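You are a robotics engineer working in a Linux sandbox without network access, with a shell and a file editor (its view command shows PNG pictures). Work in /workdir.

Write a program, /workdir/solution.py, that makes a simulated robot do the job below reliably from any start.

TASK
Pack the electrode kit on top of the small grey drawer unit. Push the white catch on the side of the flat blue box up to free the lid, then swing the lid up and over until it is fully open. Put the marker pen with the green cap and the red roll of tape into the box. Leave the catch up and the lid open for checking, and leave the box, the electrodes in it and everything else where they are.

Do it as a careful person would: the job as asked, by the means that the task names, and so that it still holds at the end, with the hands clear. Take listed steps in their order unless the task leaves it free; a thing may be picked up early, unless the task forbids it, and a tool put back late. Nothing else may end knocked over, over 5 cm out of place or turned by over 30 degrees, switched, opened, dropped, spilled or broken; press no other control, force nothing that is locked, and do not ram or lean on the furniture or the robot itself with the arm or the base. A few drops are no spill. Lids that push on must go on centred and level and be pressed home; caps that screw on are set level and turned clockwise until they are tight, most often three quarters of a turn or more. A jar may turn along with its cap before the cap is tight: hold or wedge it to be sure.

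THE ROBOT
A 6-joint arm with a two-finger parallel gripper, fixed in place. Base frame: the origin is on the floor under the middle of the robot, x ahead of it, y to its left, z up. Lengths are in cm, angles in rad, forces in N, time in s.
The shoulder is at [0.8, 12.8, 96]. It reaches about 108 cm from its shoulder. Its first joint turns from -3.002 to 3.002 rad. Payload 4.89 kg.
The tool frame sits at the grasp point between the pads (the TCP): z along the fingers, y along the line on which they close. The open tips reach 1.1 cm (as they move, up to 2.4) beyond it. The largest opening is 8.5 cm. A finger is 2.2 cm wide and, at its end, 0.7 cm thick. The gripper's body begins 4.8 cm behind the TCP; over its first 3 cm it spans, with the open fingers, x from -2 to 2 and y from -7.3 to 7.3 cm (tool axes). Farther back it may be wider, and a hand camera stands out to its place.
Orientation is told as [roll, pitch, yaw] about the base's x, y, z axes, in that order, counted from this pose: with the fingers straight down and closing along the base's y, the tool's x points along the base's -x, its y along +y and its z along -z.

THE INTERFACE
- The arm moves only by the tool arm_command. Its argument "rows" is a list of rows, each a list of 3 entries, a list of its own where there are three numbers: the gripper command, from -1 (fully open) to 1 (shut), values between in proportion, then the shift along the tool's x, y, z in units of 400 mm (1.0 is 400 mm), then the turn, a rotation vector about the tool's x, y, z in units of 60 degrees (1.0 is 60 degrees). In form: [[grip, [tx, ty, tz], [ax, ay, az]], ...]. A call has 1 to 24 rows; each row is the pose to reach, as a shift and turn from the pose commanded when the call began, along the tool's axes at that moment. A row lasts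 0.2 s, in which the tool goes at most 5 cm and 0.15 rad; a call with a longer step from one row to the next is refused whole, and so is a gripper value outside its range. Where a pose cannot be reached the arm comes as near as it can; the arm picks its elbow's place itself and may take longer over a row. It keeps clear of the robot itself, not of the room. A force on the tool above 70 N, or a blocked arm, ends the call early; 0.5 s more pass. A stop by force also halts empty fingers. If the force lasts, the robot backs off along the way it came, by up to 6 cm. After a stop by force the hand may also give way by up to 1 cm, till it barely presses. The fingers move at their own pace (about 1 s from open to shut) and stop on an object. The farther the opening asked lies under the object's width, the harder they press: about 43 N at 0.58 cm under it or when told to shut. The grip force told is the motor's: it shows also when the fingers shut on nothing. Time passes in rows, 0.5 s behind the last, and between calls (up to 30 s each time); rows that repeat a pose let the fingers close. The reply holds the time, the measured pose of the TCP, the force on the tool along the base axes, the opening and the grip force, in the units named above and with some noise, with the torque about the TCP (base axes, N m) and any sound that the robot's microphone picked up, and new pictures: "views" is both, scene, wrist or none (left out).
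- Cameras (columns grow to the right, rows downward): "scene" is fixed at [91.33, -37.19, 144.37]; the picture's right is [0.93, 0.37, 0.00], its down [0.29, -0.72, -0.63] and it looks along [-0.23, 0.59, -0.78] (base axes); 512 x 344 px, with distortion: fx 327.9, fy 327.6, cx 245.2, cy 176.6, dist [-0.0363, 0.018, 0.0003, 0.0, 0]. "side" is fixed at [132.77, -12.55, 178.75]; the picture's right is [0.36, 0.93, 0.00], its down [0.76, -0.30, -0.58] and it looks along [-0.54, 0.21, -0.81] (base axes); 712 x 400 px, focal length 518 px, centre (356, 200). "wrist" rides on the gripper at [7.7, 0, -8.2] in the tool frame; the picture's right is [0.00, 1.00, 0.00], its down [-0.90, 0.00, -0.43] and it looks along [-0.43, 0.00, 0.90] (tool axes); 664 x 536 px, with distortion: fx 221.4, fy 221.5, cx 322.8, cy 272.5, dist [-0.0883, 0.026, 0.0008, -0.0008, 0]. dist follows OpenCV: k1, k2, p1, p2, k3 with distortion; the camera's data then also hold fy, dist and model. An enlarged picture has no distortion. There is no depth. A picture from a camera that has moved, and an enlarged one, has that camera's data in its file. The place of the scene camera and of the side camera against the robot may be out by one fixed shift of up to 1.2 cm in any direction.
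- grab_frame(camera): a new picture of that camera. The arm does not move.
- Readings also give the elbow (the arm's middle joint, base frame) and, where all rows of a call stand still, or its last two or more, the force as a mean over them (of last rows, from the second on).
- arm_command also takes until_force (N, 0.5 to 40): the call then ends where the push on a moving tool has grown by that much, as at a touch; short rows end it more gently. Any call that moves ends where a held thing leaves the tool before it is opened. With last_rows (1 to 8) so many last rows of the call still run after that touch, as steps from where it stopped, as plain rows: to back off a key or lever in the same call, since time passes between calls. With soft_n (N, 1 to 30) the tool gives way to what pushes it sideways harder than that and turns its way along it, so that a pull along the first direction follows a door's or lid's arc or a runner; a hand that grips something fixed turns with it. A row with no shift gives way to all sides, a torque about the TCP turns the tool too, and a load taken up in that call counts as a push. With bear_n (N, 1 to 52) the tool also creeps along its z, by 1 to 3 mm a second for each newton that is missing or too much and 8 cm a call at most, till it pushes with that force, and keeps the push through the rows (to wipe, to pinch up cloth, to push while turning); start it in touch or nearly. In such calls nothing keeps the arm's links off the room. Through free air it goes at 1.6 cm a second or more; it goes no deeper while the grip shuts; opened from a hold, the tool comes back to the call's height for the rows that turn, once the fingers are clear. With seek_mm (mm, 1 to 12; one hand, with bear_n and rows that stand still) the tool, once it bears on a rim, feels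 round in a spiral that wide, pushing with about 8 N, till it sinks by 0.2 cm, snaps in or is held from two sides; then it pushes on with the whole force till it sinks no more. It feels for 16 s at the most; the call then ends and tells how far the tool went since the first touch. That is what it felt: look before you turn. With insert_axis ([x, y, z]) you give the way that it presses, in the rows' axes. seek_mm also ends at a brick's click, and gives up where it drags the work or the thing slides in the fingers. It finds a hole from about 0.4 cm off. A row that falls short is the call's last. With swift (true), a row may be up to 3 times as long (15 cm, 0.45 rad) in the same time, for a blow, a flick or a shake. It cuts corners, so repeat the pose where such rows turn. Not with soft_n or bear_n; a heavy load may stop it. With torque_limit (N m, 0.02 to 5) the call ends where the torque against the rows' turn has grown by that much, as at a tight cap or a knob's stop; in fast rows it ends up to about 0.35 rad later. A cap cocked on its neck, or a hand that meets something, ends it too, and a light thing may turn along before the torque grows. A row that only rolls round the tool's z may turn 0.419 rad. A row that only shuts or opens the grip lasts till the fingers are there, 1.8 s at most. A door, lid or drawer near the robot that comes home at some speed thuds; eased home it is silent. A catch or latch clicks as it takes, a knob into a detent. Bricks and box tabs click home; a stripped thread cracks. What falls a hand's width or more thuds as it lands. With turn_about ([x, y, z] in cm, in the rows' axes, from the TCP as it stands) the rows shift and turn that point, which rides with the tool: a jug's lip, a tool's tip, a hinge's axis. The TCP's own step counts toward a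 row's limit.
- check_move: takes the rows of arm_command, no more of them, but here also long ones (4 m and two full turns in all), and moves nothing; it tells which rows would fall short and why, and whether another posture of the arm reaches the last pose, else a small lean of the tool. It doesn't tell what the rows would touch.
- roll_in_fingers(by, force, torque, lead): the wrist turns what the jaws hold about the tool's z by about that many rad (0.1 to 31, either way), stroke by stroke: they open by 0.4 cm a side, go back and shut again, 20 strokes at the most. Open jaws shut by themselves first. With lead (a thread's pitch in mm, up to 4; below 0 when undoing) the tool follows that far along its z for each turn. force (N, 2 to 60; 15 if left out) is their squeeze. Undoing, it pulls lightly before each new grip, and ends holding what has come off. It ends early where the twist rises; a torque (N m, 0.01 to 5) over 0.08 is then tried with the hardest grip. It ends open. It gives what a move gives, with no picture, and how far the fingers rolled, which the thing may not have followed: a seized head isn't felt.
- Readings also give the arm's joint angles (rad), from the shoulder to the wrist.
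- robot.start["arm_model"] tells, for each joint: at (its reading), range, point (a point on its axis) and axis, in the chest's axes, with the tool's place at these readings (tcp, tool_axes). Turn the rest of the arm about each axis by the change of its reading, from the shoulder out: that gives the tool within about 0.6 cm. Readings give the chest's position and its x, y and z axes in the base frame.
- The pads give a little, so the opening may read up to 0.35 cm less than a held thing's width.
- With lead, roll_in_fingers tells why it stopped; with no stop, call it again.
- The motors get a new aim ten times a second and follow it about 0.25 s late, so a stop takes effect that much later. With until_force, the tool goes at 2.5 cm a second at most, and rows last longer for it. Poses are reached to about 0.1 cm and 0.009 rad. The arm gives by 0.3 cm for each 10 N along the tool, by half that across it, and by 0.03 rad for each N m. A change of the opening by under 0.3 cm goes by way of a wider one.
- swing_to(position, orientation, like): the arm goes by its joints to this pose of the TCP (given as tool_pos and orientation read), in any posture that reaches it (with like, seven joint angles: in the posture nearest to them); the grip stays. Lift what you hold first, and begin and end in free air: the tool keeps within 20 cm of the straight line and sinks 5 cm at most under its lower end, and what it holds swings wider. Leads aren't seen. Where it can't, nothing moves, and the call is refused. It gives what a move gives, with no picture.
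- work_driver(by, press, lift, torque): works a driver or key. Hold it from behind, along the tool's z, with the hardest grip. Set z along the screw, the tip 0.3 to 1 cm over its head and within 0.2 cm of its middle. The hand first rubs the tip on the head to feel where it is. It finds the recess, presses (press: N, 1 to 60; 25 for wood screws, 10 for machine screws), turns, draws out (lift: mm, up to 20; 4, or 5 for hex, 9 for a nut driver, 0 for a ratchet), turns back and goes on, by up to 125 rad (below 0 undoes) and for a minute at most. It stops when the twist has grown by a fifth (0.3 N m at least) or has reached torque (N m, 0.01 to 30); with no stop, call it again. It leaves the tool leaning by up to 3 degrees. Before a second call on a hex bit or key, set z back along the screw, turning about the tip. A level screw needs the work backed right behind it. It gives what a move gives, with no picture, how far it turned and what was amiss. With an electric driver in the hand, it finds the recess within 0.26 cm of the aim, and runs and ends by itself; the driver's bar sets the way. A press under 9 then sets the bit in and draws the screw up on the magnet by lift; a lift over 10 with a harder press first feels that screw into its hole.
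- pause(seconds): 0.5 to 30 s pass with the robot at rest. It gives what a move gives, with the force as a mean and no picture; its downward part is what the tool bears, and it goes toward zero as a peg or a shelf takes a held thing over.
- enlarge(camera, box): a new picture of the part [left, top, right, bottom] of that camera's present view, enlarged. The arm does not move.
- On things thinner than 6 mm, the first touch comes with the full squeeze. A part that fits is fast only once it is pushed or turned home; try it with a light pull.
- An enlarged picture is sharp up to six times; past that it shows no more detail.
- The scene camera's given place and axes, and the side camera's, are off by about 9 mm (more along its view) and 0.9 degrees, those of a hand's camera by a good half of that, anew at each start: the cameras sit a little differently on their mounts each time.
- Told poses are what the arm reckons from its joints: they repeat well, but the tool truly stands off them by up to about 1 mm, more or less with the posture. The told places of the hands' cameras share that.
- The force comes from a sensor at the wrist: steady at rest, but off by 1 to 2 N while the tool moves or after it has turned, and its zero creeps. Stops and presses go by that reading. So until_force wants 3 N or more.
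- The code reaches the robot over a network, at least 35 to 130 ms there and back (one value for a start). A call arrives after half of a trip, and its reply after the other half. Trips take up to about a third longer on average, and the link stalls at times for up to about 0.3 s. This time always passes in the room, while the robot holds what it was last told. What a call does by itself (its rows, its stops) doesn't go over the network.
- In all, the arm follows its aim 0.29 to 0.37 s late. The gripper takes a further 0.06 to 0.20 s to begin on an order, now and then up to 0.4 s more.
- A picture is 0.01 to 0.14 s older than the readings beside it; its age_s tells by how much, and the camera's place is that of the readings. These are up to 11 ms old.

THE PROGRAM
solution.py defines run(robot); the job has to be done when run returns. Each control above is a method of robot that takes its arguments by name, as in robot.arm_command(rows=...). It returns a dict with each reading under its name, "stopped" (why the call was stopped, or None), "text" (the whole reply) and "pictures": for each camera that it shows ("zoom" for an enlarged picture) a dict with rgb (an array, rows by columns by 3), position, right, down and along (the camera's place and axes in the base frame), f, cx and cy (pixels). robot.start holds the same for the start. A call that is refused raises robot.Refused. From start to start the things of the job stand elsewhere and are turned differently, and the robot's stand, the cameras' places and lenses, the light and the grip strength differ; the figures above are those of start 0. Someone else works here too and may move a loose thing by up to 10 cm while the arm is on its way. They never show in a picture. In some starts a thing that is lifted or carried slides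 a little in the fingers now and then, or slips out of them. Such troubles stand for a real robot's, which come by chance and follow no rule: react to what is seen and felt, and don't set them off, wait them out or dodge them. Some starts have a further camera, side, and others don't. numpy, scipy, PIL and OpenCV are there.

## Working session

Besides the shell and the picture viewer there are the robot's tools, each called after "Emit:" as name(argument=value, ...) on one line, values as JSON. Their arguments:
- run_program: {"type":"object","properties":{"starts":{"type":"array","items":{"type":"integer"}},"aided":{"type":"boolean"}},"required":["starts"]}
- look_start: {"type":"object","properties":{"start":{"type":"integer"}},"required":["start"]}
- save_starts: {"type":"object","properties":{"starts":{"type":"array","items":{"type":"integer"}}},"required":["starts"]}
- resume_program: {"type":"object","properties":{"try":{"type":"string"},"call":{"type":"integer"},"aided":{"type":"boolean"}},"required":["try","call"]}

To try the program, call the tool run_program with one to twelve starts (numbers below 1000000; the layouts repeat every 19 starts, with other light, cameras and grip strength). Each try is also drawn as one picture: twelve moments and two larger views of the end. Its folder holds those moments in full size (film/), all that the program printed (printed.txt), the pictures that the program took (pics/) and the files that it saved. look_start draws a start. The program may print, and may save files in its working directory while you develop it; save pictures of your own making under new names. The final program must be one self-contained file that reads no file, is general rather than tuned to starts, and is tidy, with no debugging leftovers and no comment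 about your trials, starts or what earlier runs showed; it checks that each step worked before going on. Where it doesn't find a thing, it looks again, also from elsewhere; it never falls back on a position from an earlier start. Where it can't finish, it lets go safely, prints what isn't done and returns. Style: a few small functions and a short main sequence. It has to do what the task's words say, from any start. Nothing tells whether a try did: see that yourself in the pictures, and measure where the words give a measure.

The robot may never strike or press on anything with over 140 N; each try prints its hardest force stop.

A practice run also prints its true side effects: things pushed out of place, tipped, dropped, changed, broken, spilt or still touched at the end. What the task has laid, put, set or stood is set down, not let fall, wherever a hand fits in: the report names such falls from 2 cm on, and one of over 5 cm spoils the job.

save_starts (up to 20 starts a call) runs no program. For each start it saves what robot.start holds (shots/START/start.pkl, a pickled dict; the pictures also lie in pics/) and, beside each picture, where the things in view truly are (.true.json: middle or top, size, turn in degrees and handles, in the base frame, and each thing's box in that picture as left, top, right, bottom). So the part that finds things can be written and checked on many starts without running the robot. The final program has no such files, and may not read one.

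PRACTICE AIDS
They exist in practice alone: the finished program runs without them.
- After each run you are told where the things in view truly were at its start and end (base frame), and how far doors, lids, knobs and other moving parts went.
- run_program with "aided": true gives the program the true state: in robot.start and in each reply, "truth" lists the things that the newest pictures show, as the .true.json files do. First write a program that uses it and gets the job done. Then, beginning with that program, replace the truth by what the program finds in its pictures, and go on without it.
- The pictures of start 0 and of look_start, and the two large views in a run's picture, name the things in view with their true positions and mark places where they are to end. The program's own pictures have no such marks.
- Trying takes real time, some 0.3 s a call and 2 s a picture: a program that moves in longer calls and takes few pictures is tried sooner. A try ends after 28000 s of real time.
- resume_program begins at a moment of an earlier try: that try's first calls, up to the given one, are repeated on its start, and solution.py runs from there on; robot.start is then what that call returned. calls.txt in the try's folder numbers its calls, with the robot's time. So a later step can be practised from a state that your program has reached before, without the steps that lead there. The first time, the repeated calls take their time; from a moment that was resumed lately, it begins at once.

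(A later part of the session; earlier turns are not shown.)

```bash
cd /workdir && wc -l dev/main.py && cat dev/main.py
```

```text
698 dev/main.py
"""Open the electrode box and pack the marker pen and the roll of tape into it.

Lengths are in cm. A thing's pose is (x, y, z of the surface under it, yaw). A hand pose is
(x, y, z, yaw, lean); a positive lean tips the fingers away from the hand camera's side.
The box's own x points from its tab to its hinge, and its y to the end with the catch.
"""
from collections import Counter, namedtuple
from itertools import product

import cv2
import numpy as np
from scipy.optimize import least_squares, minimize
from scipy.spatial.distance import cdist
from scipy.spatial.transform import Rotation

TRIES = 8
UNIT_HEIGHT = 60.0  # first guess, measured during calibration
TRAVEL_HEIGHT = 25.0  # over the unit: clears the open lid
FULL_OPENING, PLAY, RELEASE = 8.5, 1.6, 0.6
SHOULDER = np.array([6.0, 0.0, 96.0])
ARM_REACH, ARM_OFFSET, WRIST_LINK, HAND_LENGTH, LINK_RADIUS = 80.7, 13.4, 10.0, 24.2, 4.5
RIM, LID_TOP, FLOOR, INSIDE = 4.4, 4.88, 0.4, np.array([6.65, 10.25])
HINGE, CATCH = np.array([7.3, 0.0, RIM]), np.array([-7.7, 6.5, 0.0])
LABEL = np.array([1.5, 5.5])
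LID_OPEN, CATCH_OPEN = 105, 90
LEANS = np.radians([0, 7, -7, 14, -14, 21, -21, 30])


class Unfinished(Exception):
    """A step could not be done."""


# ---------------------------------------------------------------- shapes

def turn(axis, angle):
    cos, sin = np.cos(angle), np.sin(angle)
    return np.array({"y": [[cos, 0, sin], [0, 1, 0], [-sin, 0, cos]],
                     "z": [[cos, -sin, 0], [sin, cos, 0], [0, 0, 1]]}[axis])


def bearing(point):
    return np.arctan2(point[1], point[0])


def placed(points, pose):
    return np.asarray(points) @ turn("z", pose[3]).T + pose[:3]


def local(points, pose):
    return (np.asarray(points) - pose[:3]) @ turn("z", pose[3])


def grid(*spans, step=0.5):
    axes = [np.linspace(low, high, int(np.ceil((high - low) / step)) + 1) for low, high in spans]
    return np.stack(np.meshgrid(*axes), -1).reshape(-1, len(spans))


def prism(half_x, half_y, radius, *heights):
    """Outlines of a rectangle with round corners, at the given heights."""
    angles = (np.arange(48) + 0.5) * np.pi / 24
    ring = np.c_[np.cos(angles), np.sin(angles)]
    outline = np.sign(ring) * [half_x - radius, half_y - radius] + radius * ring
    return np.vstack([np.c_[outline, np.full(len(ring), z)] for z in heights])


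def disc(radius, *heights):
    return prism(radius, radius, radius, *heights)


def rod(radius, *ends):
    return disc(radius, *ends)[:, ::-1] + [0, 0, radius]


def swung(points, lid):
    return (points - HINGE) @ turn("y", np.radians(lid)).T + HINGE


# patches: (convex solids, holes) that show in the colour; body: points to keep the hand off.
Shape = namedtuple("Shape", "colour patches body")
# Its footprint lies within radius of its axis; grips: (x, y, width); spot: its place in the box.
Item = namedtuple("Item", "half_axis radius grips spot")

SHAPES = {
    "marker pen": Shape("green", [([rod(0.88, 2.05, 6.7)], []), ([rod(0.82, -6.75, -5.95)], [])],
                        grid((-6.75, 6.75), (-0.9, 0.9), (1.8, 1.8))),
    "tape": Shape("red", [([disc(3.1, 0, 1.9)], [disc(2.05, 1.9)])], disc(3.1, 1.9)),
    "tub": Shape("yellow", [([disc(5.9, 10.1, 11.1)], [disc(4.9, 11.1)])],
                 np.vstack([disc(5.9, 11.1, 10.1), disc(5.3, 7, 3)])),
    "stapler": Shape("red", [([prism(7.3, 1.7, 1.2, 3.6, 5.0)], [])],
                     grid((-7.7, 7.7), (-1.9, 1.9), (5.6, 5.6))),
}
ITEMS = {
    "marker pen": Item(5.9, 1.0, [(x, 0, 1.7) for x in (0, -1.5, 1.5, -3, 3)], (-2.6, -2.6)),
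    "tape": Item(0, 3.1, [(0, 0, 6.2), (0, 2.3, 1.7), (0, -2.3, 1.7)], (2.5, -2.6)),
}


def box_shape(lid):
    lid_parts = [prism(6.9, 10.5, 1.3, RIM, LID_TOP), prism(0.8, 3, 0.1, RIM, LID_TOP) - [7.7, 0, 0]]
    solids = [prism(6.9, 10.5, 1.3, 0.5, RIM)] + [swung(part, lid) for part in lid_parts]
    label = [prism(*LABEL, 0, LID_TOP)] if lid == 0 else []
    x, y = INSIDE
    walls = [grid((-x, x), (side * y, side * y), (RIM, RIM)) for side in (-1, 1)]
    walls += [grid((side * x, side * x), (-y, y), (RIM, RIM)) for side in (-1, 1)]
    body = walls + [swung(grid((-8.5, 6.9), (-10.5, 10.5), (RIM, RIM), step=1.0), lid),
                    grid((-0.6, 0.6), (-1.6, 2.7), (7, 7)) + CATCH]
    return Shape("blue", [(solids, label)], np.vstack(body))


# ---------------------------------------------------------------- pictures

def colour_gains(rgb):
    """Gains that make the mostly grey room grey."""
    pixels = rgb.reshape(-1, 3).astype(np.float32)
    level = pixels.max(axis=1)
    pixels = pixels[(level >= min(70, np.median(level))) & (level < 245)] + 1
    return 1 / np.median(pixels / pixels.mean(axis=1, keepdims=True), axis=0)


class View:
    """A picture without distortion or colour cast, and the camera that took it."""

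    def __init__(self, picture, gains):
        self.lens = np.array([[picture["f"], 0, picture["cx"]],
                              [0, picture.get("fy", picture["f"]), picture["cy"]], [0, 0, 1]])
        rgb = cv2.undistort(picture["rgb"], self.lens, np.array(picture.get("dist", np.zeros(5))))
        smooth = cv2.GaussianBlur(rgb.astype(np.float32), (0, 0), 0.7)
        self.rgb = np.minimum(smooth * gains, 255 * gains.min())
        self.told = picture["position"], np.array([picture[k] for k in ("right", "down", "along")])
        self.position, self.axes = self.told

    def correct(self, mount, tool_axes):
        """Apply the hand camera's mounting error (shift and turn, in the tool's axes)."""
        self.position = self.told[0] + tool_axes @ mount[:3]
        self.axes = self.told[1] @ Rotation.from_rotvec(tool_axes @ mount[3:]).as_matrix().T
        return self

    def pixels(self, points):
        seen = (np.atleast_2d(points) - self.position) @ self.axes.T @ self.lens.T
        return seen[:, :2] / np.maximum(seen[:, 2:], 1.0)

    def on_level(self, pixels, z):
        rays = np.c_[pixels, np.ones(len(pixels))] @ np.linalg.inv(self.lens).T @ self.axes
        return self.position + rays * (z - self.position[2]) / np.minimum(rays[:, 2:], -0.01)

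    def sample(self, image, points):
        at = self.pixels(points).astype(np.float32)[None]
        return cv2.remap(image, at, None, cv2.INTER_LINEAR)[0]

    def mask(self, colour):
        r, g, b = np.moveaxis(self.rgb, 2, 0)
        strong, weak, least = {"blue": (b, r, 0.13), "red": (r, g, 0.17),
                               "green": (g, np.maximum(r, b), 0.09),
                               "yellow": (np.minimum(r, g), b, 0.09)}[colour]
        return np.uint8(255 * ((strong - weak) / (strong + weak + 25) > least))


def likeness(view, mask, shape, pose):
    """How well the shape at this pose covers the mask around it, from 0 to 1."""
    scores = []
    for solids, holes in shape.patches:
        outlines = [view.pixels(placed(part, pose)) for part in solids + holes]
        corners = np.vstack(outlines)
        scale = 160 / max(np.ptp(corners, axis=0).max(), 1)
        shift = 100 - scale * (corners.min(axis=0) + corners.max(axis=0)) / 2
        seen = cv2.warpAffine(mask, np.c_[scale * np.eye(2), shift], (200, 200))
        drawn = np.zeros_like(seen)
        for index, outline in enumerate(outlines):
            hull = cv2.convexHull(np.int32(16 * (scale * outline + shift)))
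            cv2.fillConvexPoly(drawn, hull, 255 * (index < len(solids)), cv2.LINE_AA, 4)
        scores.append(np.minimum(seen, drawn).sum() / max(np.maximum(seen, drawn).sum(), 1))
    return np.mean(scores)


def fit(view, shape, guesses):
    """Refine the best guess, either way round; return its likeness and pose."""
    mask = view.mask(shape.colour)
    guess = max(guesses, key=lambda pose: likeness(view, mask, shape, pose))
    moves = np.array([[1, 0, 0, 0], [0, 1, 0, 0], [0, 0, 0, 0.1]])
    results = []
    for start in (guess, guess + [0, 0, 0, np.pi]):
        best = minimize(lambda step: -likeness(view, mask, shape, start + step @ moves), np.zeros(3),
                        method="Nelder-Mead",
                        options={"initial_simplex": 0.5 * np.eye(4, 3), "xatol": 0.01, "fatol": 1e-3})
        results.append((-best.fun, start + best.x @ moves))
    return max(results, key=lambda result: result[0])


def find(view, shape, top):
    """Try the shape on each patch of its colour ahead of the robot; return likeness and pose."""
    contours, _ = cv2.findContours(view.mask(shape.colour), cv2.RETR_LIST, cv2.CHAIN_APPROX_NONE)
    anchor = np.vstack(shape.patches[0][0]).mean(axis=0)
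    guesses = []
    for contour in sorted(contours, key=cv2.contourArea)[-6:]:
        spot = view.on_level(contour.mean(axis=0), top + anchor[2])[0]
        if spot[0] > 15 and np.hypot(*spot[:2]) < 115:
            guesses += [np.r_[spot - turn("z", yaw) @ anchor, yaw]
                        for yaw in np.radians(np.arange(0, 360, 6))]
    return fit(view, shape, guesses) if guesses else (0.0, None)


def label_outline(view):
    contours, tree = cv2.findContours(view.mask("blue"), cv2.RETR_CCOMP, cv2.CHAIN_APPROX_NONE)
    holes = [contour for index, contour in enumerate(contours) if tree[0, index, 3] >= 0]
    return max(holes, key=cv2.contourArea)[:, 0] if holes else np.zeros((1, 2))


def catch_angle(view, box):
    """The turn of the catch at which its top faces lie on the whitest pixels."""
    faces = np.vstack([grid((-1.3, 1.3), (-0.15, 0.15), (6.9, 6.9), step=0.15),
                       grid((1.7, 2.5), (-0.35, 0.35), (5.35, 5.35), step=0.15)])
    white = view.rgb.min(axis=2)
    return max(range(-10, 101, 2), key=lambda angle: view.sample(
        white, placed(placed(faces, np.r_[CATCH, np.radians(angle)]), box)).mean())


# ---------------------------------------------------------------- the hand

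def tool_axes(pose):
    return turn("z", pose[3]) @ turn("y", -pose[4]) @ np.diag([-1.0, 1.0, -1.0])


def tip_length(opening):
    return np.interp(opening, [1.5, 3.0, 6.2, FULL_OPENING], [2.4, 2.33, 1.82, 1.1])


def drawn_back(pose, distance):
    return pose - np.r_[distance * tool_axes(pose)[:, 2], 0, 0]


def raised_to(pose, z):
    return drawn_back(pose, max(0.0, z - pose[2]) / np.cos(pose[4]))


def wrist_roll(pose):
    """The yaw counted from the middle of the last joint's range."""
    return (pose[3] - bearing(pose) + 0.17 + np.pi) % (2 * np.pi) - np.pi


def unwound(pose):
    return np.r_[pose[:3], bearing(pose) - 0.17 + wrist_roll(pose), pose[4]]


def wrist_joints(pose):
    """The three joints of the wrist, from the hand back to the forearm."""
    outer = drawn_back(pose, HAND_LENGTH)[:3] - SHOULDER
    across = turn("z", bearing(outer) - np.arcsin(ARM_OFFSET / np.hypot(*outer[:2])))[:, 1]
    link = np.cross(tool_axes(pose)[:, 2], across)
    middle = outer - WRIST_LINK * link / np.linalg.norm(link)
    return SHOULDER + [outer, middle, middle - ARM_OFFSET * across]


def overreach(pose):
    return np.linalg.norm(wrist_joints(pose)[2] - SHOULDER) - ARM_REACH


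def pulled_in(pose):
    while overreach(pose) > 0.3:
        pose = pose * [0.997, 0.997, 1, 1, 1]
    return pose


def reachable(pose):
    return overreach(pose) <= 0 and abs(wrist_roll(pose)) < 2.85


def between(start, end, step):
    span = np.abs(end - start)
    count = int(max(np.linalg.norm(span[:3]) / step, np.linalg.norm(span[3:]) / 0.11)) + 1
    return list(np.linspace(start, end, count + 1)[1:])


class Hand:
    def __init__(self, robot):
        self.robot, self.opening, self.mount = robot, FULL_OPENING, np.zeros(6)
        self.gains = {name: colour_gains(picture["rgb"])
                      for name, picture in robot.start["pictures"].items()}
        self.read(robot.start)
        self.first_view = self.picture(robot.start["pictures"]["wrist"], "wrist")
        self.first_place = self.pose[:3], self.axes

    def read(self, reply):
        roll, pitch, yaw = reply["orientation"]
        self.askew = abs(roll) > 0.02
        self.pose = unwound(np.r_[reply["tool_pos"], yaw, -pitch])
        self.axes = Rotation.from_euler("xyz", reply["orientation"]).as_matrix() * [-1, 1, -1]
        self.width = reply["grip_width"]

    def row(self, pose):
        shift = (pose[:3] - self.pose[:3]) @ self.axes / 40
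        spin = Rotation.from_matrix(self.axes.T @ tool_axes(pose)).as_rotvec() / np.radians(60)
        return [1 - 2 * self.opening / FULL_OPENING, shift.tolist(), spin.tolist()]

    def move(self, *corners, step=3.5, **guard):
        """Go through these poses in straight lines; False if something stopped the hand."""
        corners = [self.pose] + [unwound(pose) for pose in corners]
        legs = [pose for leg in zip(corners, corners[1:]) for pose in between(*leg, step)]
        poses = [pulled_in(pose) for pose in [self.pose] * self.askew + legs + corners[-1:]]
        for first in range(0, len(poses), 24):
            rows = [self.row(pose) for pose in poses[first:first + 24]]
            reply = self.robot.arm_command(rows=rows, **guard)
            self.read(reply)
            if reply["stopped"]:
                return False
        return True

    def grip(self, opening):
        self.opening = opening
        self.read(self.robot.arm_command(rows=[[1 - 2 * opening / FULL_OPENING, [0] * 3, [0] * 3]]))

    def holding(self):
        return self.opening == 0 and self.width > 0.9

    def travel(self, pose, top):
        """Go up, across and down to a pose in free air."""
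        level = top + TRAVEL_HEIGHT
        if not self.move(raised_to(self.pose, level), raised_to(pose, level), pose):
            raise Unfinished("the hand was stopped on its way")

    def picture(self, picture, camera):
        view = View(picture, self.gains[camera])
        return view.correct(self.mount, self.axes) if camera == "wrist" else view

    def frame(self, camera):
        return self.picture(self.robot.grab_frame(camera=camera)["pictures"][camera], camera)

    def zoom(self, point, radius):
        """An enlarged picture from the hand camera of what lies within radius of the point."""
        origin, axes = self.first_place
        point = origin + axes @ self.axes.T @ (point - self.pose[:3])
        middle = self.first_view.pixels(point)[0]
        half = self.first_view.lens[0, 0] * radius / np.linalg.norm(point - self.first_view.position)
        box = np.clip([middle - half, middle + half], 0, self.first_view.rgb.shape[1::-1])
        reply = self.robot.enlarge(camera="wrist", box=box.astype(int).ravel().tolist())
        return self.picture(reply["pictures"]["zoom"], "wrist")

    def hover(self, point, height, yaw, top):
        """Stand upright over a point, or as near to that as the arm reaches."""
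        pose = pulled_in(np.r_[point[:2], top + height, yaw, 0])
        pose[3] -= wrist_roll(pose) - np.clip(wrist_roll(pose), -2.7, 2.7)
        self.travel(pose, top)


# ---------------------------------------------------------------- clearance

def gap(cloud, origin, axes, blocks):
    """Least distance from the cloud to blocks (x from, x to, half y, z) that run back along z."""
< truncated lines 350-378 >
...ning), np.hypot(aside.clip(min=0), z.clip(max=0)).min())


def roomiest(options, room_of, enough):
    """The best of (cost, choice) pairs: room counts up to what is enough. None if none has room."""
    best_score, best = -np.inf, None
    for cost, choice in sorted(options, key=lambda option: option[0]):
        if 2 * enough - cost < best_score:
            break
        room = min(room_of(*choice), enough)
        if room > 0.15 and 2 * room - cost > best_score:
            best_score, best = 2 * room - cost, choice
    return best


def hand_pose(thing, hold):
    """The hand's pose for a thing's pose; hold is the hand's pose in the thing's frame."""
    return unwound(np.r_[placed(hold[:3], thing), thing[3] + hold[3], hold[4]])


def held_pose(pose, hold):
    yaw = pose[3] - hold[3]
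    return np.r_[pose[:3] - turn("z", yaw) @ hold[:3], yaw]


# ---------------------------------------------------------------- what is where

class Scene:
    """What the robot has seen on the drawer unit so far."""

    def __init__(self):
        self.top, self.box, self.lid, self.catch = UNIT_HEIGHT, None, 0, 0
        self.things, self.packed, self.contents = {}, dict.fromkeys(ITEMS, False), np.empty((0, 3))

    def note(self, view, names=SHAPES):
        """Note the things that the view shows, and return their names."""
        found = {name: find(view, SHAPES[name], self.top) for name in names}
        found = {name: pose for name, (score, pose) in found.items() if score > 0.55}
        self.things.update(found)
        for name in found.keys() & ITEMS.keys():
            outline = local(placed(SHAPES[name].body, found[name]), self.box)
            self.packed[name] = bool(np.all(np.abs(outline[:, :2]) < INSIDE + 0.5))
        return set(found)

    def obstacles(self, but):
        bodies = [placed(SHAPES[name].body, pose) for name, pose in self.things.items() if name != but]
        return np.vstack(bodies + [placed(box_shape(self.lid).body, self.box), self.contents])

    def undone(self):
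        done = {"catch": self.catch > CATCH_OPEN - 14, "lid": self.lid > LID_OPEN - 8, **self.packed}
        return [part for part in done if not done[part]]


def box_hints(hand, scene):
    """Where the box may be: by the fixed cameras, then by looking round with the hand camera."""
    home = hand.pose
    for swing in (0, 1.2, -1.2, 2.4, -2.4):
        if swing:
            hand.travel(home + [0, 0, 0, swing, 0], scene.top)
        seen = [find(hand.frame(camera), box_shape(0), scene.top) for camera in hand.gains]
        yield from (pose for score, pose in sorted(seen, key=lambda hit: -hit[0]) if score > 0.45)


def calibrate(hand, scene):
    """Fit the hand camera's mount and the unit's height to four views of the box's label."""
    label, shots = placed([0, 0, LID_TOP], scene.box), []
    for yaw, lean, offset in ((0, 0, (4, 0, 24)), (1.4, 0, (2, -4, 15)), (0, 0.55, (1, 0, 17)),
                              (-1.4, 0, (2, 4, 15))):
        pose = np.r_[label, bearing(label) + yaw, lean]
        pose[:3] -= tool_axes(pose) @ offset
        hand.move(pose)
        view = hand.zoom(label, 11)
        shots.append((view, hand.axes, label_outline(view)))

    def misfit(values):
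        mount, box, bleed = values[:6], values[6:10], values[10]
        parts = [mount / [50, 50, 50, 1, 1, 1]]
        for view, axes, outline in shots:
            edge = local(view.correct(mount, axes).on_level(outline, box[2] + LID_TOP), box)
            parts.append(((np.abs(edge[:, :2]) - LABEL).max(axis=1) - bleed) / np.sqrt(len(edge)))
        return np.concatenate(parts)

    result = least_squares(misfit, np.r_[np.zeros(6), scene.box, 0], x_scale="jac")
    if np.linalg.norm(result.fun[6:]) > 0.12 or abs(result.x[10]) > 0.2:
        return False
    hand.mount, scene.box, scene.top = result.x[:6], result.x[6:10], result.x[8]
    return True


def look_at_box(hand, scene):
    """Measure the box's place, its lid, its catch and what lies in it."""
    hand.opening = FULL_OPENING
    for height, radius, swing in ((30, 19, 0), (38, 32, 0), (38, 32, 0.8), (38, 32, -0.8)):
        hand.hover(placed([-1, 0, 0], scene.box), height, scene.box[3] + swing, scene.top)
        view = hand.zoom(placed([2, 0, 7], scene.box), radius)
        score, pose = max((find(view, box_shape(lid), scene.top) for lid in (0, LID_OPEN)),
                          key=lambda result: result[0])
        if score > 0.7:
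            break
    else:
        raise Unfinished("the box is no longer to be seen")
    blue = view.mask("blue")
    scene.box, scene.catch = pose, catch_angle(view, pose)
    scene.lid = max(range(0, 115, 3), key=lambda lid: likeness(view, blue, box_shape(lid), pose))
    floor = placed(grid((-6, 6), (-9.6, 9.6), (1.1, 1.1), step=0.3), pose)
    scene.contents = floor[(view.sample(blue, floor) < 128) & (scene.lid > 90)]
    scene.note(view, ITEMS)


def search(hand, scene, name):
    """Look for a loose thing where it was last seen, then all over the unit."""
    hand.opening = FULL_OPENING
    last = scene.things.get(name, scene.box)
    for spot, height, swing in ((last, 30, 0), (scene.box, 38, -1.4), (scene.box, 38, 1.4),
                                (last, 30, -2.2), (last, 30, 2.2), (scene.box, 38, 0)):
        hand.hover(spot, height, bearing(spot) + swing, scene.top)
        if name in scene.note(hand.zoom(spot[:3], 24)) or name in scene.note(hand.frame("wrist")):
            return True
    return any(scene.note(hand.frame(camera), [name]) for camera in hand.gains)


# ---------------------------------------------------------------- the steps

def find_box(hand, scene):
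    for hint in box_hints(hand, scene):
        hand.hover(hint, 36, bearing(hint), scene.top)
        score, scene.box = find(hand.zoom(hint[:3], 36), box_shape(0), scene.top)
        if score > 0.7 and calibrate(hand, scene):
            hand.hover(scene.box, 38, bearing(scene.box), scene.top)
            return scene.note(hand.zoom(scene.box[:3], 45))
    raise Unfinished("the blue box was not found")


def free_catch(hand, scene):
    """The catch is a turn-button on an upright post: take its fin and give it its quarter turn."""
    fin = placed(CATCH + [0, 0, 5.7 + tip_length(0)], scene.box)
    angle = np.radians(scene.catch if scene.catch > 6 else 0)
    swing = np.r_[0, 0, 0, np.radians(CATCH_OPEN - 1) - angle, 0]
    start = min((np.r_[fin, scene.box[3] + angle + side, 0] for side in (0, np.pi)),
                key=lambda pose: abs(wrist_roll(pose + swing / 2) - 0.8))
    hand.opening = 2.8
    hand.travel(drawn_back(start, 4), scene.top)
    if hand.move(start, step=0.5, until_force=6):
        hand.grip(0)
        if 0.2 < hand.width < 0.9:
            hand.move(start + swing, until_force=25)
        hand.grip(2.2)


def open_lid(hand, scene):
    """Slip the shut fingers under the tab and lead the lid round its hinge."""
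    def fingertip_at(radius, angle):
        corner = HINGE + radius * np.array([-np.cos(np.radians(angle)), 0, np.sin(np.radians(angle))])
        pose = np.r_[placed(corner, scene.box), scene.box[3], np.radians(35)]
        return pose - np.r_[tool_axes(pose) @ [-1.1, 0, tip_length(0)], 0, 0]

    angles = np.linspace(-7.5, LID_OPEN - 3, 24)
    radii = np.interp(angles, [-7.5, 0, 30, 60], [15.0, 14.7, 14.4, 13.2])
    under_tab, *arc = map(fingertip_at, radii, angles)
    hand.opening = 0
    hand.travel(drawn_back(under_tab, 4.5), scene.top)
    if hand.move(under_tab, step=0.5, until_force=5):
        hand.move(*arc, step=1.5, until_force=12)


def choose_hold(scene, name):
    """The reachable grip with the most room, near upright, with the wrist toward the box."""
    item, thing, options = ITEMS[name], scene.things[name], []
    yaws = np.radians(range(0, 360, 180 if item.half_axis else 10))
    for (x, y, width), yaw, lean in product(item.grips, yaws, LEANS):
        tips = np.r_[turn("z", yaw) @ [x, y, 0.3 + 1.1 * abs(np.sin(lean))], yaw, lean]
        hold = drawn_back(tips, tip_length(width))
        pose = hand_pose(thing, hold)
        if reachable(pose) and reachable(drawn_back(pose, TRAVEL_HEIGHT)):
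            wrist = np.linalg.norm(wrist_joints(pose)[2, :2] - scene.box[:2])
            cost = 2.5 * abs(lean - 0.03) + 0.4 * np.hypot(x, y) + 0.1 * abs(wrist_roll(pose))
            options.append((cost + 0.05 * wrist, (hold, width)))
    cloud = scene.obstacles(name)
    return roomiest(options, lambda hold, width: hand_gap(cloud, hand_pose(thing, hold), width + PLAY), 1.5)


def pick(hand, scene, name):
    """Take the thing after a last close look; return how it is held, or None."""
    choice, planned = choose_hold(scene, name), scene.things[name]
    if choice is None:
        return None
    hold, width = choice
    hand.opening = FULL_OPENING
    hand.travel(drawn_back(hand_pose(planned, hold), 12), scene.top)
    if name not in scene.note(hand.zoom(planned[:3], 11), [name]):
        return None
    if not ITEMS[name].half_axis:
        scene.things[name][3] = planned[3]
    pose = hand_pose(scene.things[name], hold)
    if np.any(np.abs(pose - hand_pose(planned, hold)) > [2, 2, 2, 0.3, 1]) \
            or hand_gap(scene.obstacles(name), pose, width + PLAY) < 0.1:
        return None
    hand.grip(width + PLAY)
    if hand.move(drawn_back(pose, 6)) and hand.move(pose, step=0.5, until_force=6):
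        hand.grip(0)
        if abs(hand.width - width) < 0.5 and np.linalg.norm(measure_hold(hand, name, hold) - hold) < 1:
            return hold
        hand.grip(width + PLAY)
    return None


def choose_spot(hand, scene, name, hold):
    """A hand pose that lays the held thing on free floor in the box, near its favoured place."""
    item, cloud, options = ITEMS[name], scene.obstacles(name), []
    yaws = np.radians([90, -90]) if item.half_axis else np.radians(range(0, 360, 30)) - hold[3]
    for (x, y), yaw in product(item.spot + grid((-6, 6), (-4, 4)), yaws):
        spot = np.array([x, y, FLOOR, yaw])
        if np.all(np.abs(placed(SHAPES[name].body, spot)[:, :2]) < INSIDE):
            pose = hand_pose(np.r_[placed(spot[:3], scene.box), scene.box[3] + yaw], hold)
            cost = 0.2 * np.hypot(x - item.spot[0], y - item.spot[1]) + 0.05 * abs(pose[3] - hand.pose[3])
            options += [(cost, (pose,))] if reachable(pose) else []
    choice = roomiest(options, lambda pose: load_gap(cloud, pose, hold, item, hand.width + RELEASE), 0.4)
    return choice and choice[0]


def routes(hand, scene, hold, goal):
    """Ways to a pose over the goal: low before high, straight before round an end of the box."""
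    corners = placed(grid((-4, 2), (-24, 24), (0, 0), step=4), scene.box)[:, :2]
    for height in (6, 8.5, 13, 17, TRAVEL_HEIGHT - 2):
        start, end = (unwound(raised_to(pose, scene.top + hold[2] + height)) for pose in (hand.pose, goal))
        yield start, end
        for corner in sorted(corners, key=lambda at: np.hypot(*at - start[:2]) + np.hypot(*at - end[:2])):
            yield from ((start, np.r_[corner, like[2:]], end) for like in (end, start))


def carry(hand, scene, name, hold, goal):
    """Bring the held thing over the goal by the first route that keeps clear of everything."""
    cloud = scene.obstacles(name)
    for route in routes(hand, scene, hold, goal):
        poses = [pose for leg in zip(route, route[1:]) for pose in between(*leg, 1.5)]
        if all(overreach(pose) < 0.3 and load_gap(cloud, pose, hold, ITEMS[name], hand.width) > 1.2
               for pose in poses[2:-2]):
            return hand.move(*route, step=2.0) and hand.holding()
    return False


def measure_hold(hand, name, hold):
    """Correct the hold by how far the thing has slid between the fingers."""
    expected = held_pose(hand.pose, hold)
    along = np.r_[np.cos(hand.pose[3]), np.sin(hand.pose[3]), 0, 0]
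    view = hand.zoom(expected[:3], 8)
    mask = view.mask(SHAPES[name].colour)
    score, slide = max((likeness(view, mask, SHAPES[name], expected + slide * along), slide)
                       for slide in np.arange(-6, 6, 0.1))
    return hold - np.r_[slide * along[:3] @ turn("z", expected[3]), 0, 0] if score > 0.2 else hold


def set_down(hand, pose):
    """Lower what is held until it rests; False if it meets something well above the pose."""
    if hand.move(drawn_back(pose, 1.2), step=0.5, until_force=4):
        hand.move(drawn_back(pose, -0.5), step=0.15, until_force=4)
    return hand.pose[2] < pose[2] + 1.8


def put_in_box(hand, scene, name, hold):
    """Lay the held thing in the box; if there is no way in, lay it back where it was."""
    origin = hand.pose
    goal = choose_spot(hand, scene, name, hold)
    if goal is not None and carry(hand, scene, name, hold, goal):
        for _ in range(3):
            hold = measure_hold(hand, name, hold)
            goal = choose_spot(hand, scene, name, hold)
            if goal is None or not carry(hand, scene, name, hold, goal):
                break
            if set_down(hand, goal) or not hand.holding():
                return
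            hand.move(raised_to(hand.pose, goal[2] + 6))
    if hand.holding() and carry(hand, scene, name, hold, origin):
        set_down(hand, origin)


def pack(hand, scene, name):
    if search(hand, scene, name) and not scene.packed[name]:
        hold = pick(hand, scene, name)
        if hold is not None:
            put_in_box(hand, scene, name, hold)
            scene.things[name] = np.r_[held_pose(hand.pose, hold)[:2], scene.top, 0]
            hand.grip(hand.width + RELEASE)


def let_go(hand, scene):
    """Set down whatever is still held, and take the hand up and clear."""
    if hand.holding():
        hand.move(np.r_[hand.pose[:2], scene.top + 1.5, hand.pose[3:]], step=0.5, until_force=4)
        hand.grip(hand.width + RELEASE)
    hand.move(raised_to(hand.pose, scene.top + TRAVEL_HEIGHT))


def do_job(hand, scene):
    """Look, do the first thing that is still undone, and look again."""
    tries = Counter()
    find_box(hand, scene)
    while True:
        look_at_box(hand, scene)
        waiting = [part for part in scene.undone() if tries[part] < TRIES or part not in ITEMS]
        if not waiting or tries[waiting[0]] == TRIES:
            return
        tries[waiting[0]] += 1
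        if waiting[0] == "catch":
            free_catch(hand, scene)
        elif waiting[0] == "lid":
            open_lid(hand, scene)
        else:
            pack(hand, scene, waiting[0])
        let_go(hand, scene)


def run(robot):
    hand, scene = Hand(robot), Scene()
    try:
        do_job(hand, scene)
    except (Unfinished, robot.Refused) as trouble:
        print(f"Stopped: {trouble}.")
        let_go(hand, scene)
    for part in scene.undone():
        print(f"Not done: the {part} is not {'in the box' if part in ITEMS else 'open'}.")
    if not scene.undone():
        print("Done: the catch and the lid are open, and the marker pen and the tape are in the box.")
```

```bash
cd /workdir && cat dev/shim.py && cat dev/rep.py && cat dev/mc.py && ls runs | tail -30
```

```text
# ---- development shim
import pickle as _pk, time as _time
_LOG=[]; _T={}; _TXT=[]
def _p(*a): _TXT.append(' '.join(map(str,a)))
def _r(x):
    if isinstance(x,(tuple,list)): return [_r(v) for v in x]
    if isinstance(x,np.ndarray): return np.round(x,2).tolist()
    if isinstance(x,(float,np.floating)): return round(float(x),2)
    return x
class _Spy:
    def __init__(s,robot):
        s._r=robot; s.start=robot.start; s.Refused=robot.Refused; s.n=0; s._truth(robot.start)
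    def _truth(s,r):
        for t in r.get('truth') or []:
            old=_T.get(t['name']); _T[t['name']]=t
            if any(w in t['name'] for w in ('drawer','snap','filed')): continue
            if old and (old['centre']!=t['centre'] or old.get('now')!=t.get('now') or old.get('yaw')!=t.get('yaw')):
                _p('      TRUTH',t['name'],t['centre'],t.get('yaw',t.get('now')),t.get('tilt',''))
    def __getattr__(s,k):
        f=getattr(s._r,k)
        def g(**kw):
            r=f(**kw); s.n+=1; s._truth(r)
            if k=='arm_command':
                extra=[l for l in r['text'].split('\n') if l.split(':')[0] not in ('time_s','tool_pos','orientation','wrist_force','wrist_torque','grip_width','grasp_force','joint angles','elbow','chest position','chest axes',"joints allow a turn about the tool's z of")]
                _p(f"    #{s.n} t{r['time_s']} n{len(kw['rows'])} {r['tool_pos']} {r['orientation'][1:]} F{r['wrist_force']} w{r['grip_width']} {kw.get('until_force','')} {[e for e in extra if not e.startswith('mean force')] or ''}")
                _LOG.append(('q',s.n,r['joint angles']))
            return r
        return g
def _wrap(name,show=True):
    f=globals()[name]
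    def g(*a,**k):
        t=_time.process_time(); out=f(*a,**k); dt=_time.process_time()-t
        sc=[x for x in a if isinstance(x,Scene)]
        if name=='find':
            _p('   find',a[1].colour,len(a[1].body),_r(out[0]),None if out[1] is None else _r(np.r_[out[1][:3],np.degrees(out[1][3])%360]),f'{dt:.1f}s')
        elif name in('look_at_box','calibrate'):
            s=sc[0]; _p(name,_r(np.r_[s.box[:3],np.degrees(s.box[3])%360]),'lid',s.lid,'catch',s.catch,'contents',len(s.contents),_r(a[0].mount) if name=='calibrate' else '',out if name=='calibrate' else '')
        else: _p(name,[x for x in a if isinstance(x,str)],_r(out),f'{dt:.1f}s')
        return out
    globals()[name]=g
for _n in 'find look_at_box calibrate choose_hold choose_spot measure_hold carry set_down pick search free_catch open_lid put_in_box'.split():
    if _n in globals(): _wrap(_n)
_pic=Hand.picture
def _picture(self,picture,camera):
    v=_pic(self,picture,camera); _LOG.append(('pic',getattr(self.robot,'n',0),camera,{k:x for k,x in picture.items() if k!='rgb'},self.mount,self.pose,self.axes,self.gains[camera],dict(_T))); return v
Hand.picture=_picture
_run=run
def run(robot):
    try: _run(_Spy(robot))
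    finally: open('log.txt','w').write('\n'.join(_TXT)+'\n'); _pk.dump((_LOG,robot.start['arm_model']),open('log.pkl','wb'))
import sys,re,glob
for f in sorted(sum([glob.glob(f'/workdir/runs/{a}*/log.txt') for a in sys.argv[1:]],[])):
    L=open(f).read().split('\n'); out=[]; hold=None
    for i,l in enumerate(L):
        if l.startswith('pick'):
            nm=l.split("'")[1][:4]
            if '] None' in l: out.append(nm+':MISS')
            else: hold=eval(l[l.index('] [')+2:l.rindex(']')+1]); out.append(nm+':'+('ok' if abs(hold[0])+abs(hold[1])+abs(hold[4])<0.01 else f'{hold[0]},{hold[1]},lean{hold[4]}'))
        if l.startswith('measure_hold'):
            h=eval(l[l.index('] [')+2:l.rindex(']')+1]); d=((h[0]-hold[0])**2+(h[1]-hold[1])**2)**.5
            if d>0.25: out.append(f'slid{d:.1f}')
        if l.startswith(('choose_spot','choose_hold')) and '] None' in l: out.append(l.split()[0]+':None')
        if l.startswith(('set_down','carry','search')) and 'False' in l: out.append(l.split()[0]+':False')
        m=re.search(r'#(\d+) .*w[\d.]+ (\d*) \[(.*)',l)
        if m and not (m.group(2)=='4' and 'changed by as much' in l): out.append(f'#{m.group(1)}:{m.group(3)[1:70]}')
    looks=[(int(re.search(r'lid (\d+)',l).group(1)),int(re.search(r'catch (-?\d+)',l).group(1))) for l in L if l.startswith('look_at_box')]
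    print(f.split('/')[-2],' '.join(f'{a}/{b}' for a,b in looks),'|',' '.join(out))
import pickle,sys,time
from main import *
import main
L=pickle.load(open('layouts.pkl','rb'))
class H:
    def __init__(s,pose,width): s.pose=pose; s.width=width; s.route=None
    def move(s,*r,**k): s.route=r; return True
    def holding(s): return True
def setup(n):
    d=L[n]; sc=Scene(); sc.top=60; sc.lid=105
    sc.box=np.r_[d['electrode box lid']['centre'][:2],60,np.radians(d['electrode box']['yaw']-90)]
    sc.box[:3]=placed([0.5,0,0],sc.box)
    for k,t in (('marker pen','marker pen'),('tape','insulating tape'),('tub','washing soda tub'),('stapler','stapler')):
        if t in d: sc.things[k]=np.r_[d[t]['centre'][:2],60,np.radians(d[t]['yaw'])]
    sc.contents=placed(grid((-3.7,4.1),(5.1,9.6),(1.1,1.1)),sc.box)
    unit=np.r_[d['top drawer unit drawer']['centre'][:2],60,np.radians(-135 if n==10 else -45)]
    room=placed(np.vstack([grid((27.7,45),(-7,33),(20,20),step=1),grid((27.7,27.7),(-7,33),(0,20),step=1),grid((29.25,29.25),(-2.5,32),(20,26.5),step=1),grid((29.25,45),(-2.5,-2.5),(20,26.5),step=1),grid((-40,40),(33,33),(0,40),step=2)]),unit)
    return sc,unit,room
def plan(sc,name,room):
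    c=choose_hold(sc,name)
    if c is None: return 'NOHOLD'
    hold,w=c; pose=hand_pose(sc.things[name],hold); h=H(pose,w)
    out=f'h{np.hypot(*hold[:2]):.1f}/l{np.degrees(hold[4]):.0f}/w{w} gap{hand_gap(sc.obstacles(name),pose,w+PLAY):.1f}'
    rg=hand_gap(room,pose,w+PLAY)
    if rg<1: out+=f' ROOM{rg:.1f}'
    ag=min(hand_gap(sc.obstacles(name),drawn_back(pose,d),w+PLAY if d<12 else 8.5) for d in (3,6,9,12,16,20))
    if ag<0.15: out+=f' APPROACH{ag:.1f}'
    goal=choose_spot(h,sc,name,hold)
    if goal is None: return out+' NOSPOT'
    t=local(held_pose(goal,hold)[:3],sc.box); out+=f' spot{t[0]:.1f},{t[1]:.1f}'
    if not carry(h,sc,name,hold,goal): return out+' NOROUTE'
    rg=min(load_gap(room,p,hold,ITEMS[name],w) for leg in zip(h.route,h.route[1:]) for p in between(*leg,2))
    if rg<1: out+=f' ROUTEROOM{rg:.1f}'
    return out+f' z{h.route[0][2]-60-hold[2]:.0f} n{len(h.route)}'
if __name__=='__main__':
    rng=np.random.default_rng(int(sys.argv[2])); K=int(sys.argv[1]); bad=tot=0
    for n in (map(int,sys.argv[3:]) if sys.argv[3:] else range(19)):
        for name in ITEMS:
            for k in range(K):
                sc,unit,room=setup(n)
                if name=='tape': sc.things['marker pen']=np.r_[placed([-2.6,-2.6,0],sc.box),sc.box[3]+np.pi/2]
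                while k:
                    a,r=rng.uniform(0,7),rng.uniform(4,10); p=sc.things[name]+[r*np.cos(a),r*np.sin(a),0,rng.normal()*0.1]
                    u=local(p[:3],unit); body=placed(SHAPES[name].body,p); ob=sc.obstacles(name); ob=ob[ob[:,2]<68]
                    lb=local(body,sc.box)
                    if abs(u[0])<18.5 and -20<u[1]<29 and cdist(body[:,:2],ob[:,:2]).min()>0.8 and not np.any((abs(lb[:,0])<7)&(abs(lb[:,1])<10.5)) and np.linalg.norm(p[:2]-sc.things['tub'][:2])>6: sc.things[name]=p; break
                t=time.time(); r=plan(sc,name,room); tot+=1
                b=any(w in r for w in ('NO','ROOM','APPR')); bad+=b
                if b or k==0 or ' z6' not in r: print(n,name[:4],k,np.round(sc.things[name][:2],1),r,f'{time.time()-t:.1f}s')
    print(bad,tot)
006_start7
006_start8
007_start0
008_start0
009_start0
009_start1
009_start2
009_start3
010_start10
010_start3
010_start4
010_start5
010_start6
010_start7
011_start11
011_start12
011_start13
011_start14
011_start15
011_start3
011_start8
011_start9
012_start12
012_start16
012_start17
012_start18
012_start22
012_start29
012_start33
012_start5
```

```bash
cd /workdir && sed -n 345,385p dev/main.py; nproc; free -g
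```

```text
def gap(cloud, origin, axes, blocks):
    """Least distance from the cloud to blocks (x from, x to, half y, z) that run back along z."""
    x, y, z = ((cloud - origin) @ axes).T[:, :, None]
    low, high, half, front = np.transpose(blocks)
    outside = np.maximum([np.maximum(low - x, x - high), np.abs(y) - half, z - front], 0)
    return np.sqrt((outside ** 2).sum(axis=0).min())


def arm_gap(cloud, pose):
    """Clearance of the wrist's housings and of the forearm."""
    outer, middle, inner = wrist_joints(pose)
    starts = [outer, outer, middle, inner]
    ends = [drawn_back(pose, 15)[:3], middle + 0.3 * (middle - outer), inner + 0.25 * (inner - middle),
            inner + 0.4 * (SHOULDER - inner)]
    return cdist(cloud, np.linspace(starts, ends, 10).reshape(-1, 3)).min() - LINK_RADIUS


def hand_gap(cloud, pose, opening):
    side, tip = opening / 2, tip_length(opening)
    blocks = [(-1.2, 1.2, side + thickness, tip - back)
              for back, thickness in ((-0.5, 1.4), (1.5, 2.0), (3.0, 2.5), (4.3, 3.1))]
    blocks += [(-2, 2, side + 1.4, tip - 3.8), (-2, 2, max(side + 3.1, 6.5), -5.0),
               (-5.5, 3.8, 1.8, -8.3), (-3.8, 3.8, 3.8, -10), (0, 9.7, 1.3, -8.2)]
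    return min(gap(cloud, pose[:3], tool_axes(pose), blocks), arm_gap(cloud, pose))


def load_gap(cloud, pose, hold, item, opening):
    """Clearance of the hand and of the item that it holds."""
    x, y, z = local(cloud, held_pose(pose, hold)).T
    aside = np.hypot(np.maximum(np.abs(x) - item.half_axis, 0), y) - item.radius
    return min(hand_gap(cloud, pose, opening), np.hypot(aside.clip(min=0), z.clip(max=0)).min())


def roomiest(options, room_of, enough):
    """The best of (cost, choice) pairs: room counts up to what is enough. None if none has room."""
    best_score, best = -np.inf, None
    for cost, choice in sorted(options, key=lambda option: option[0]):
        if 2 * enough - cost < best_score:
            break
        room = min(room_of(*choice), enough)
2
               total        used        free      shared  buff/cache   available
Mem:               3           0           3           0           0           3
Swap:              0           0           0
```

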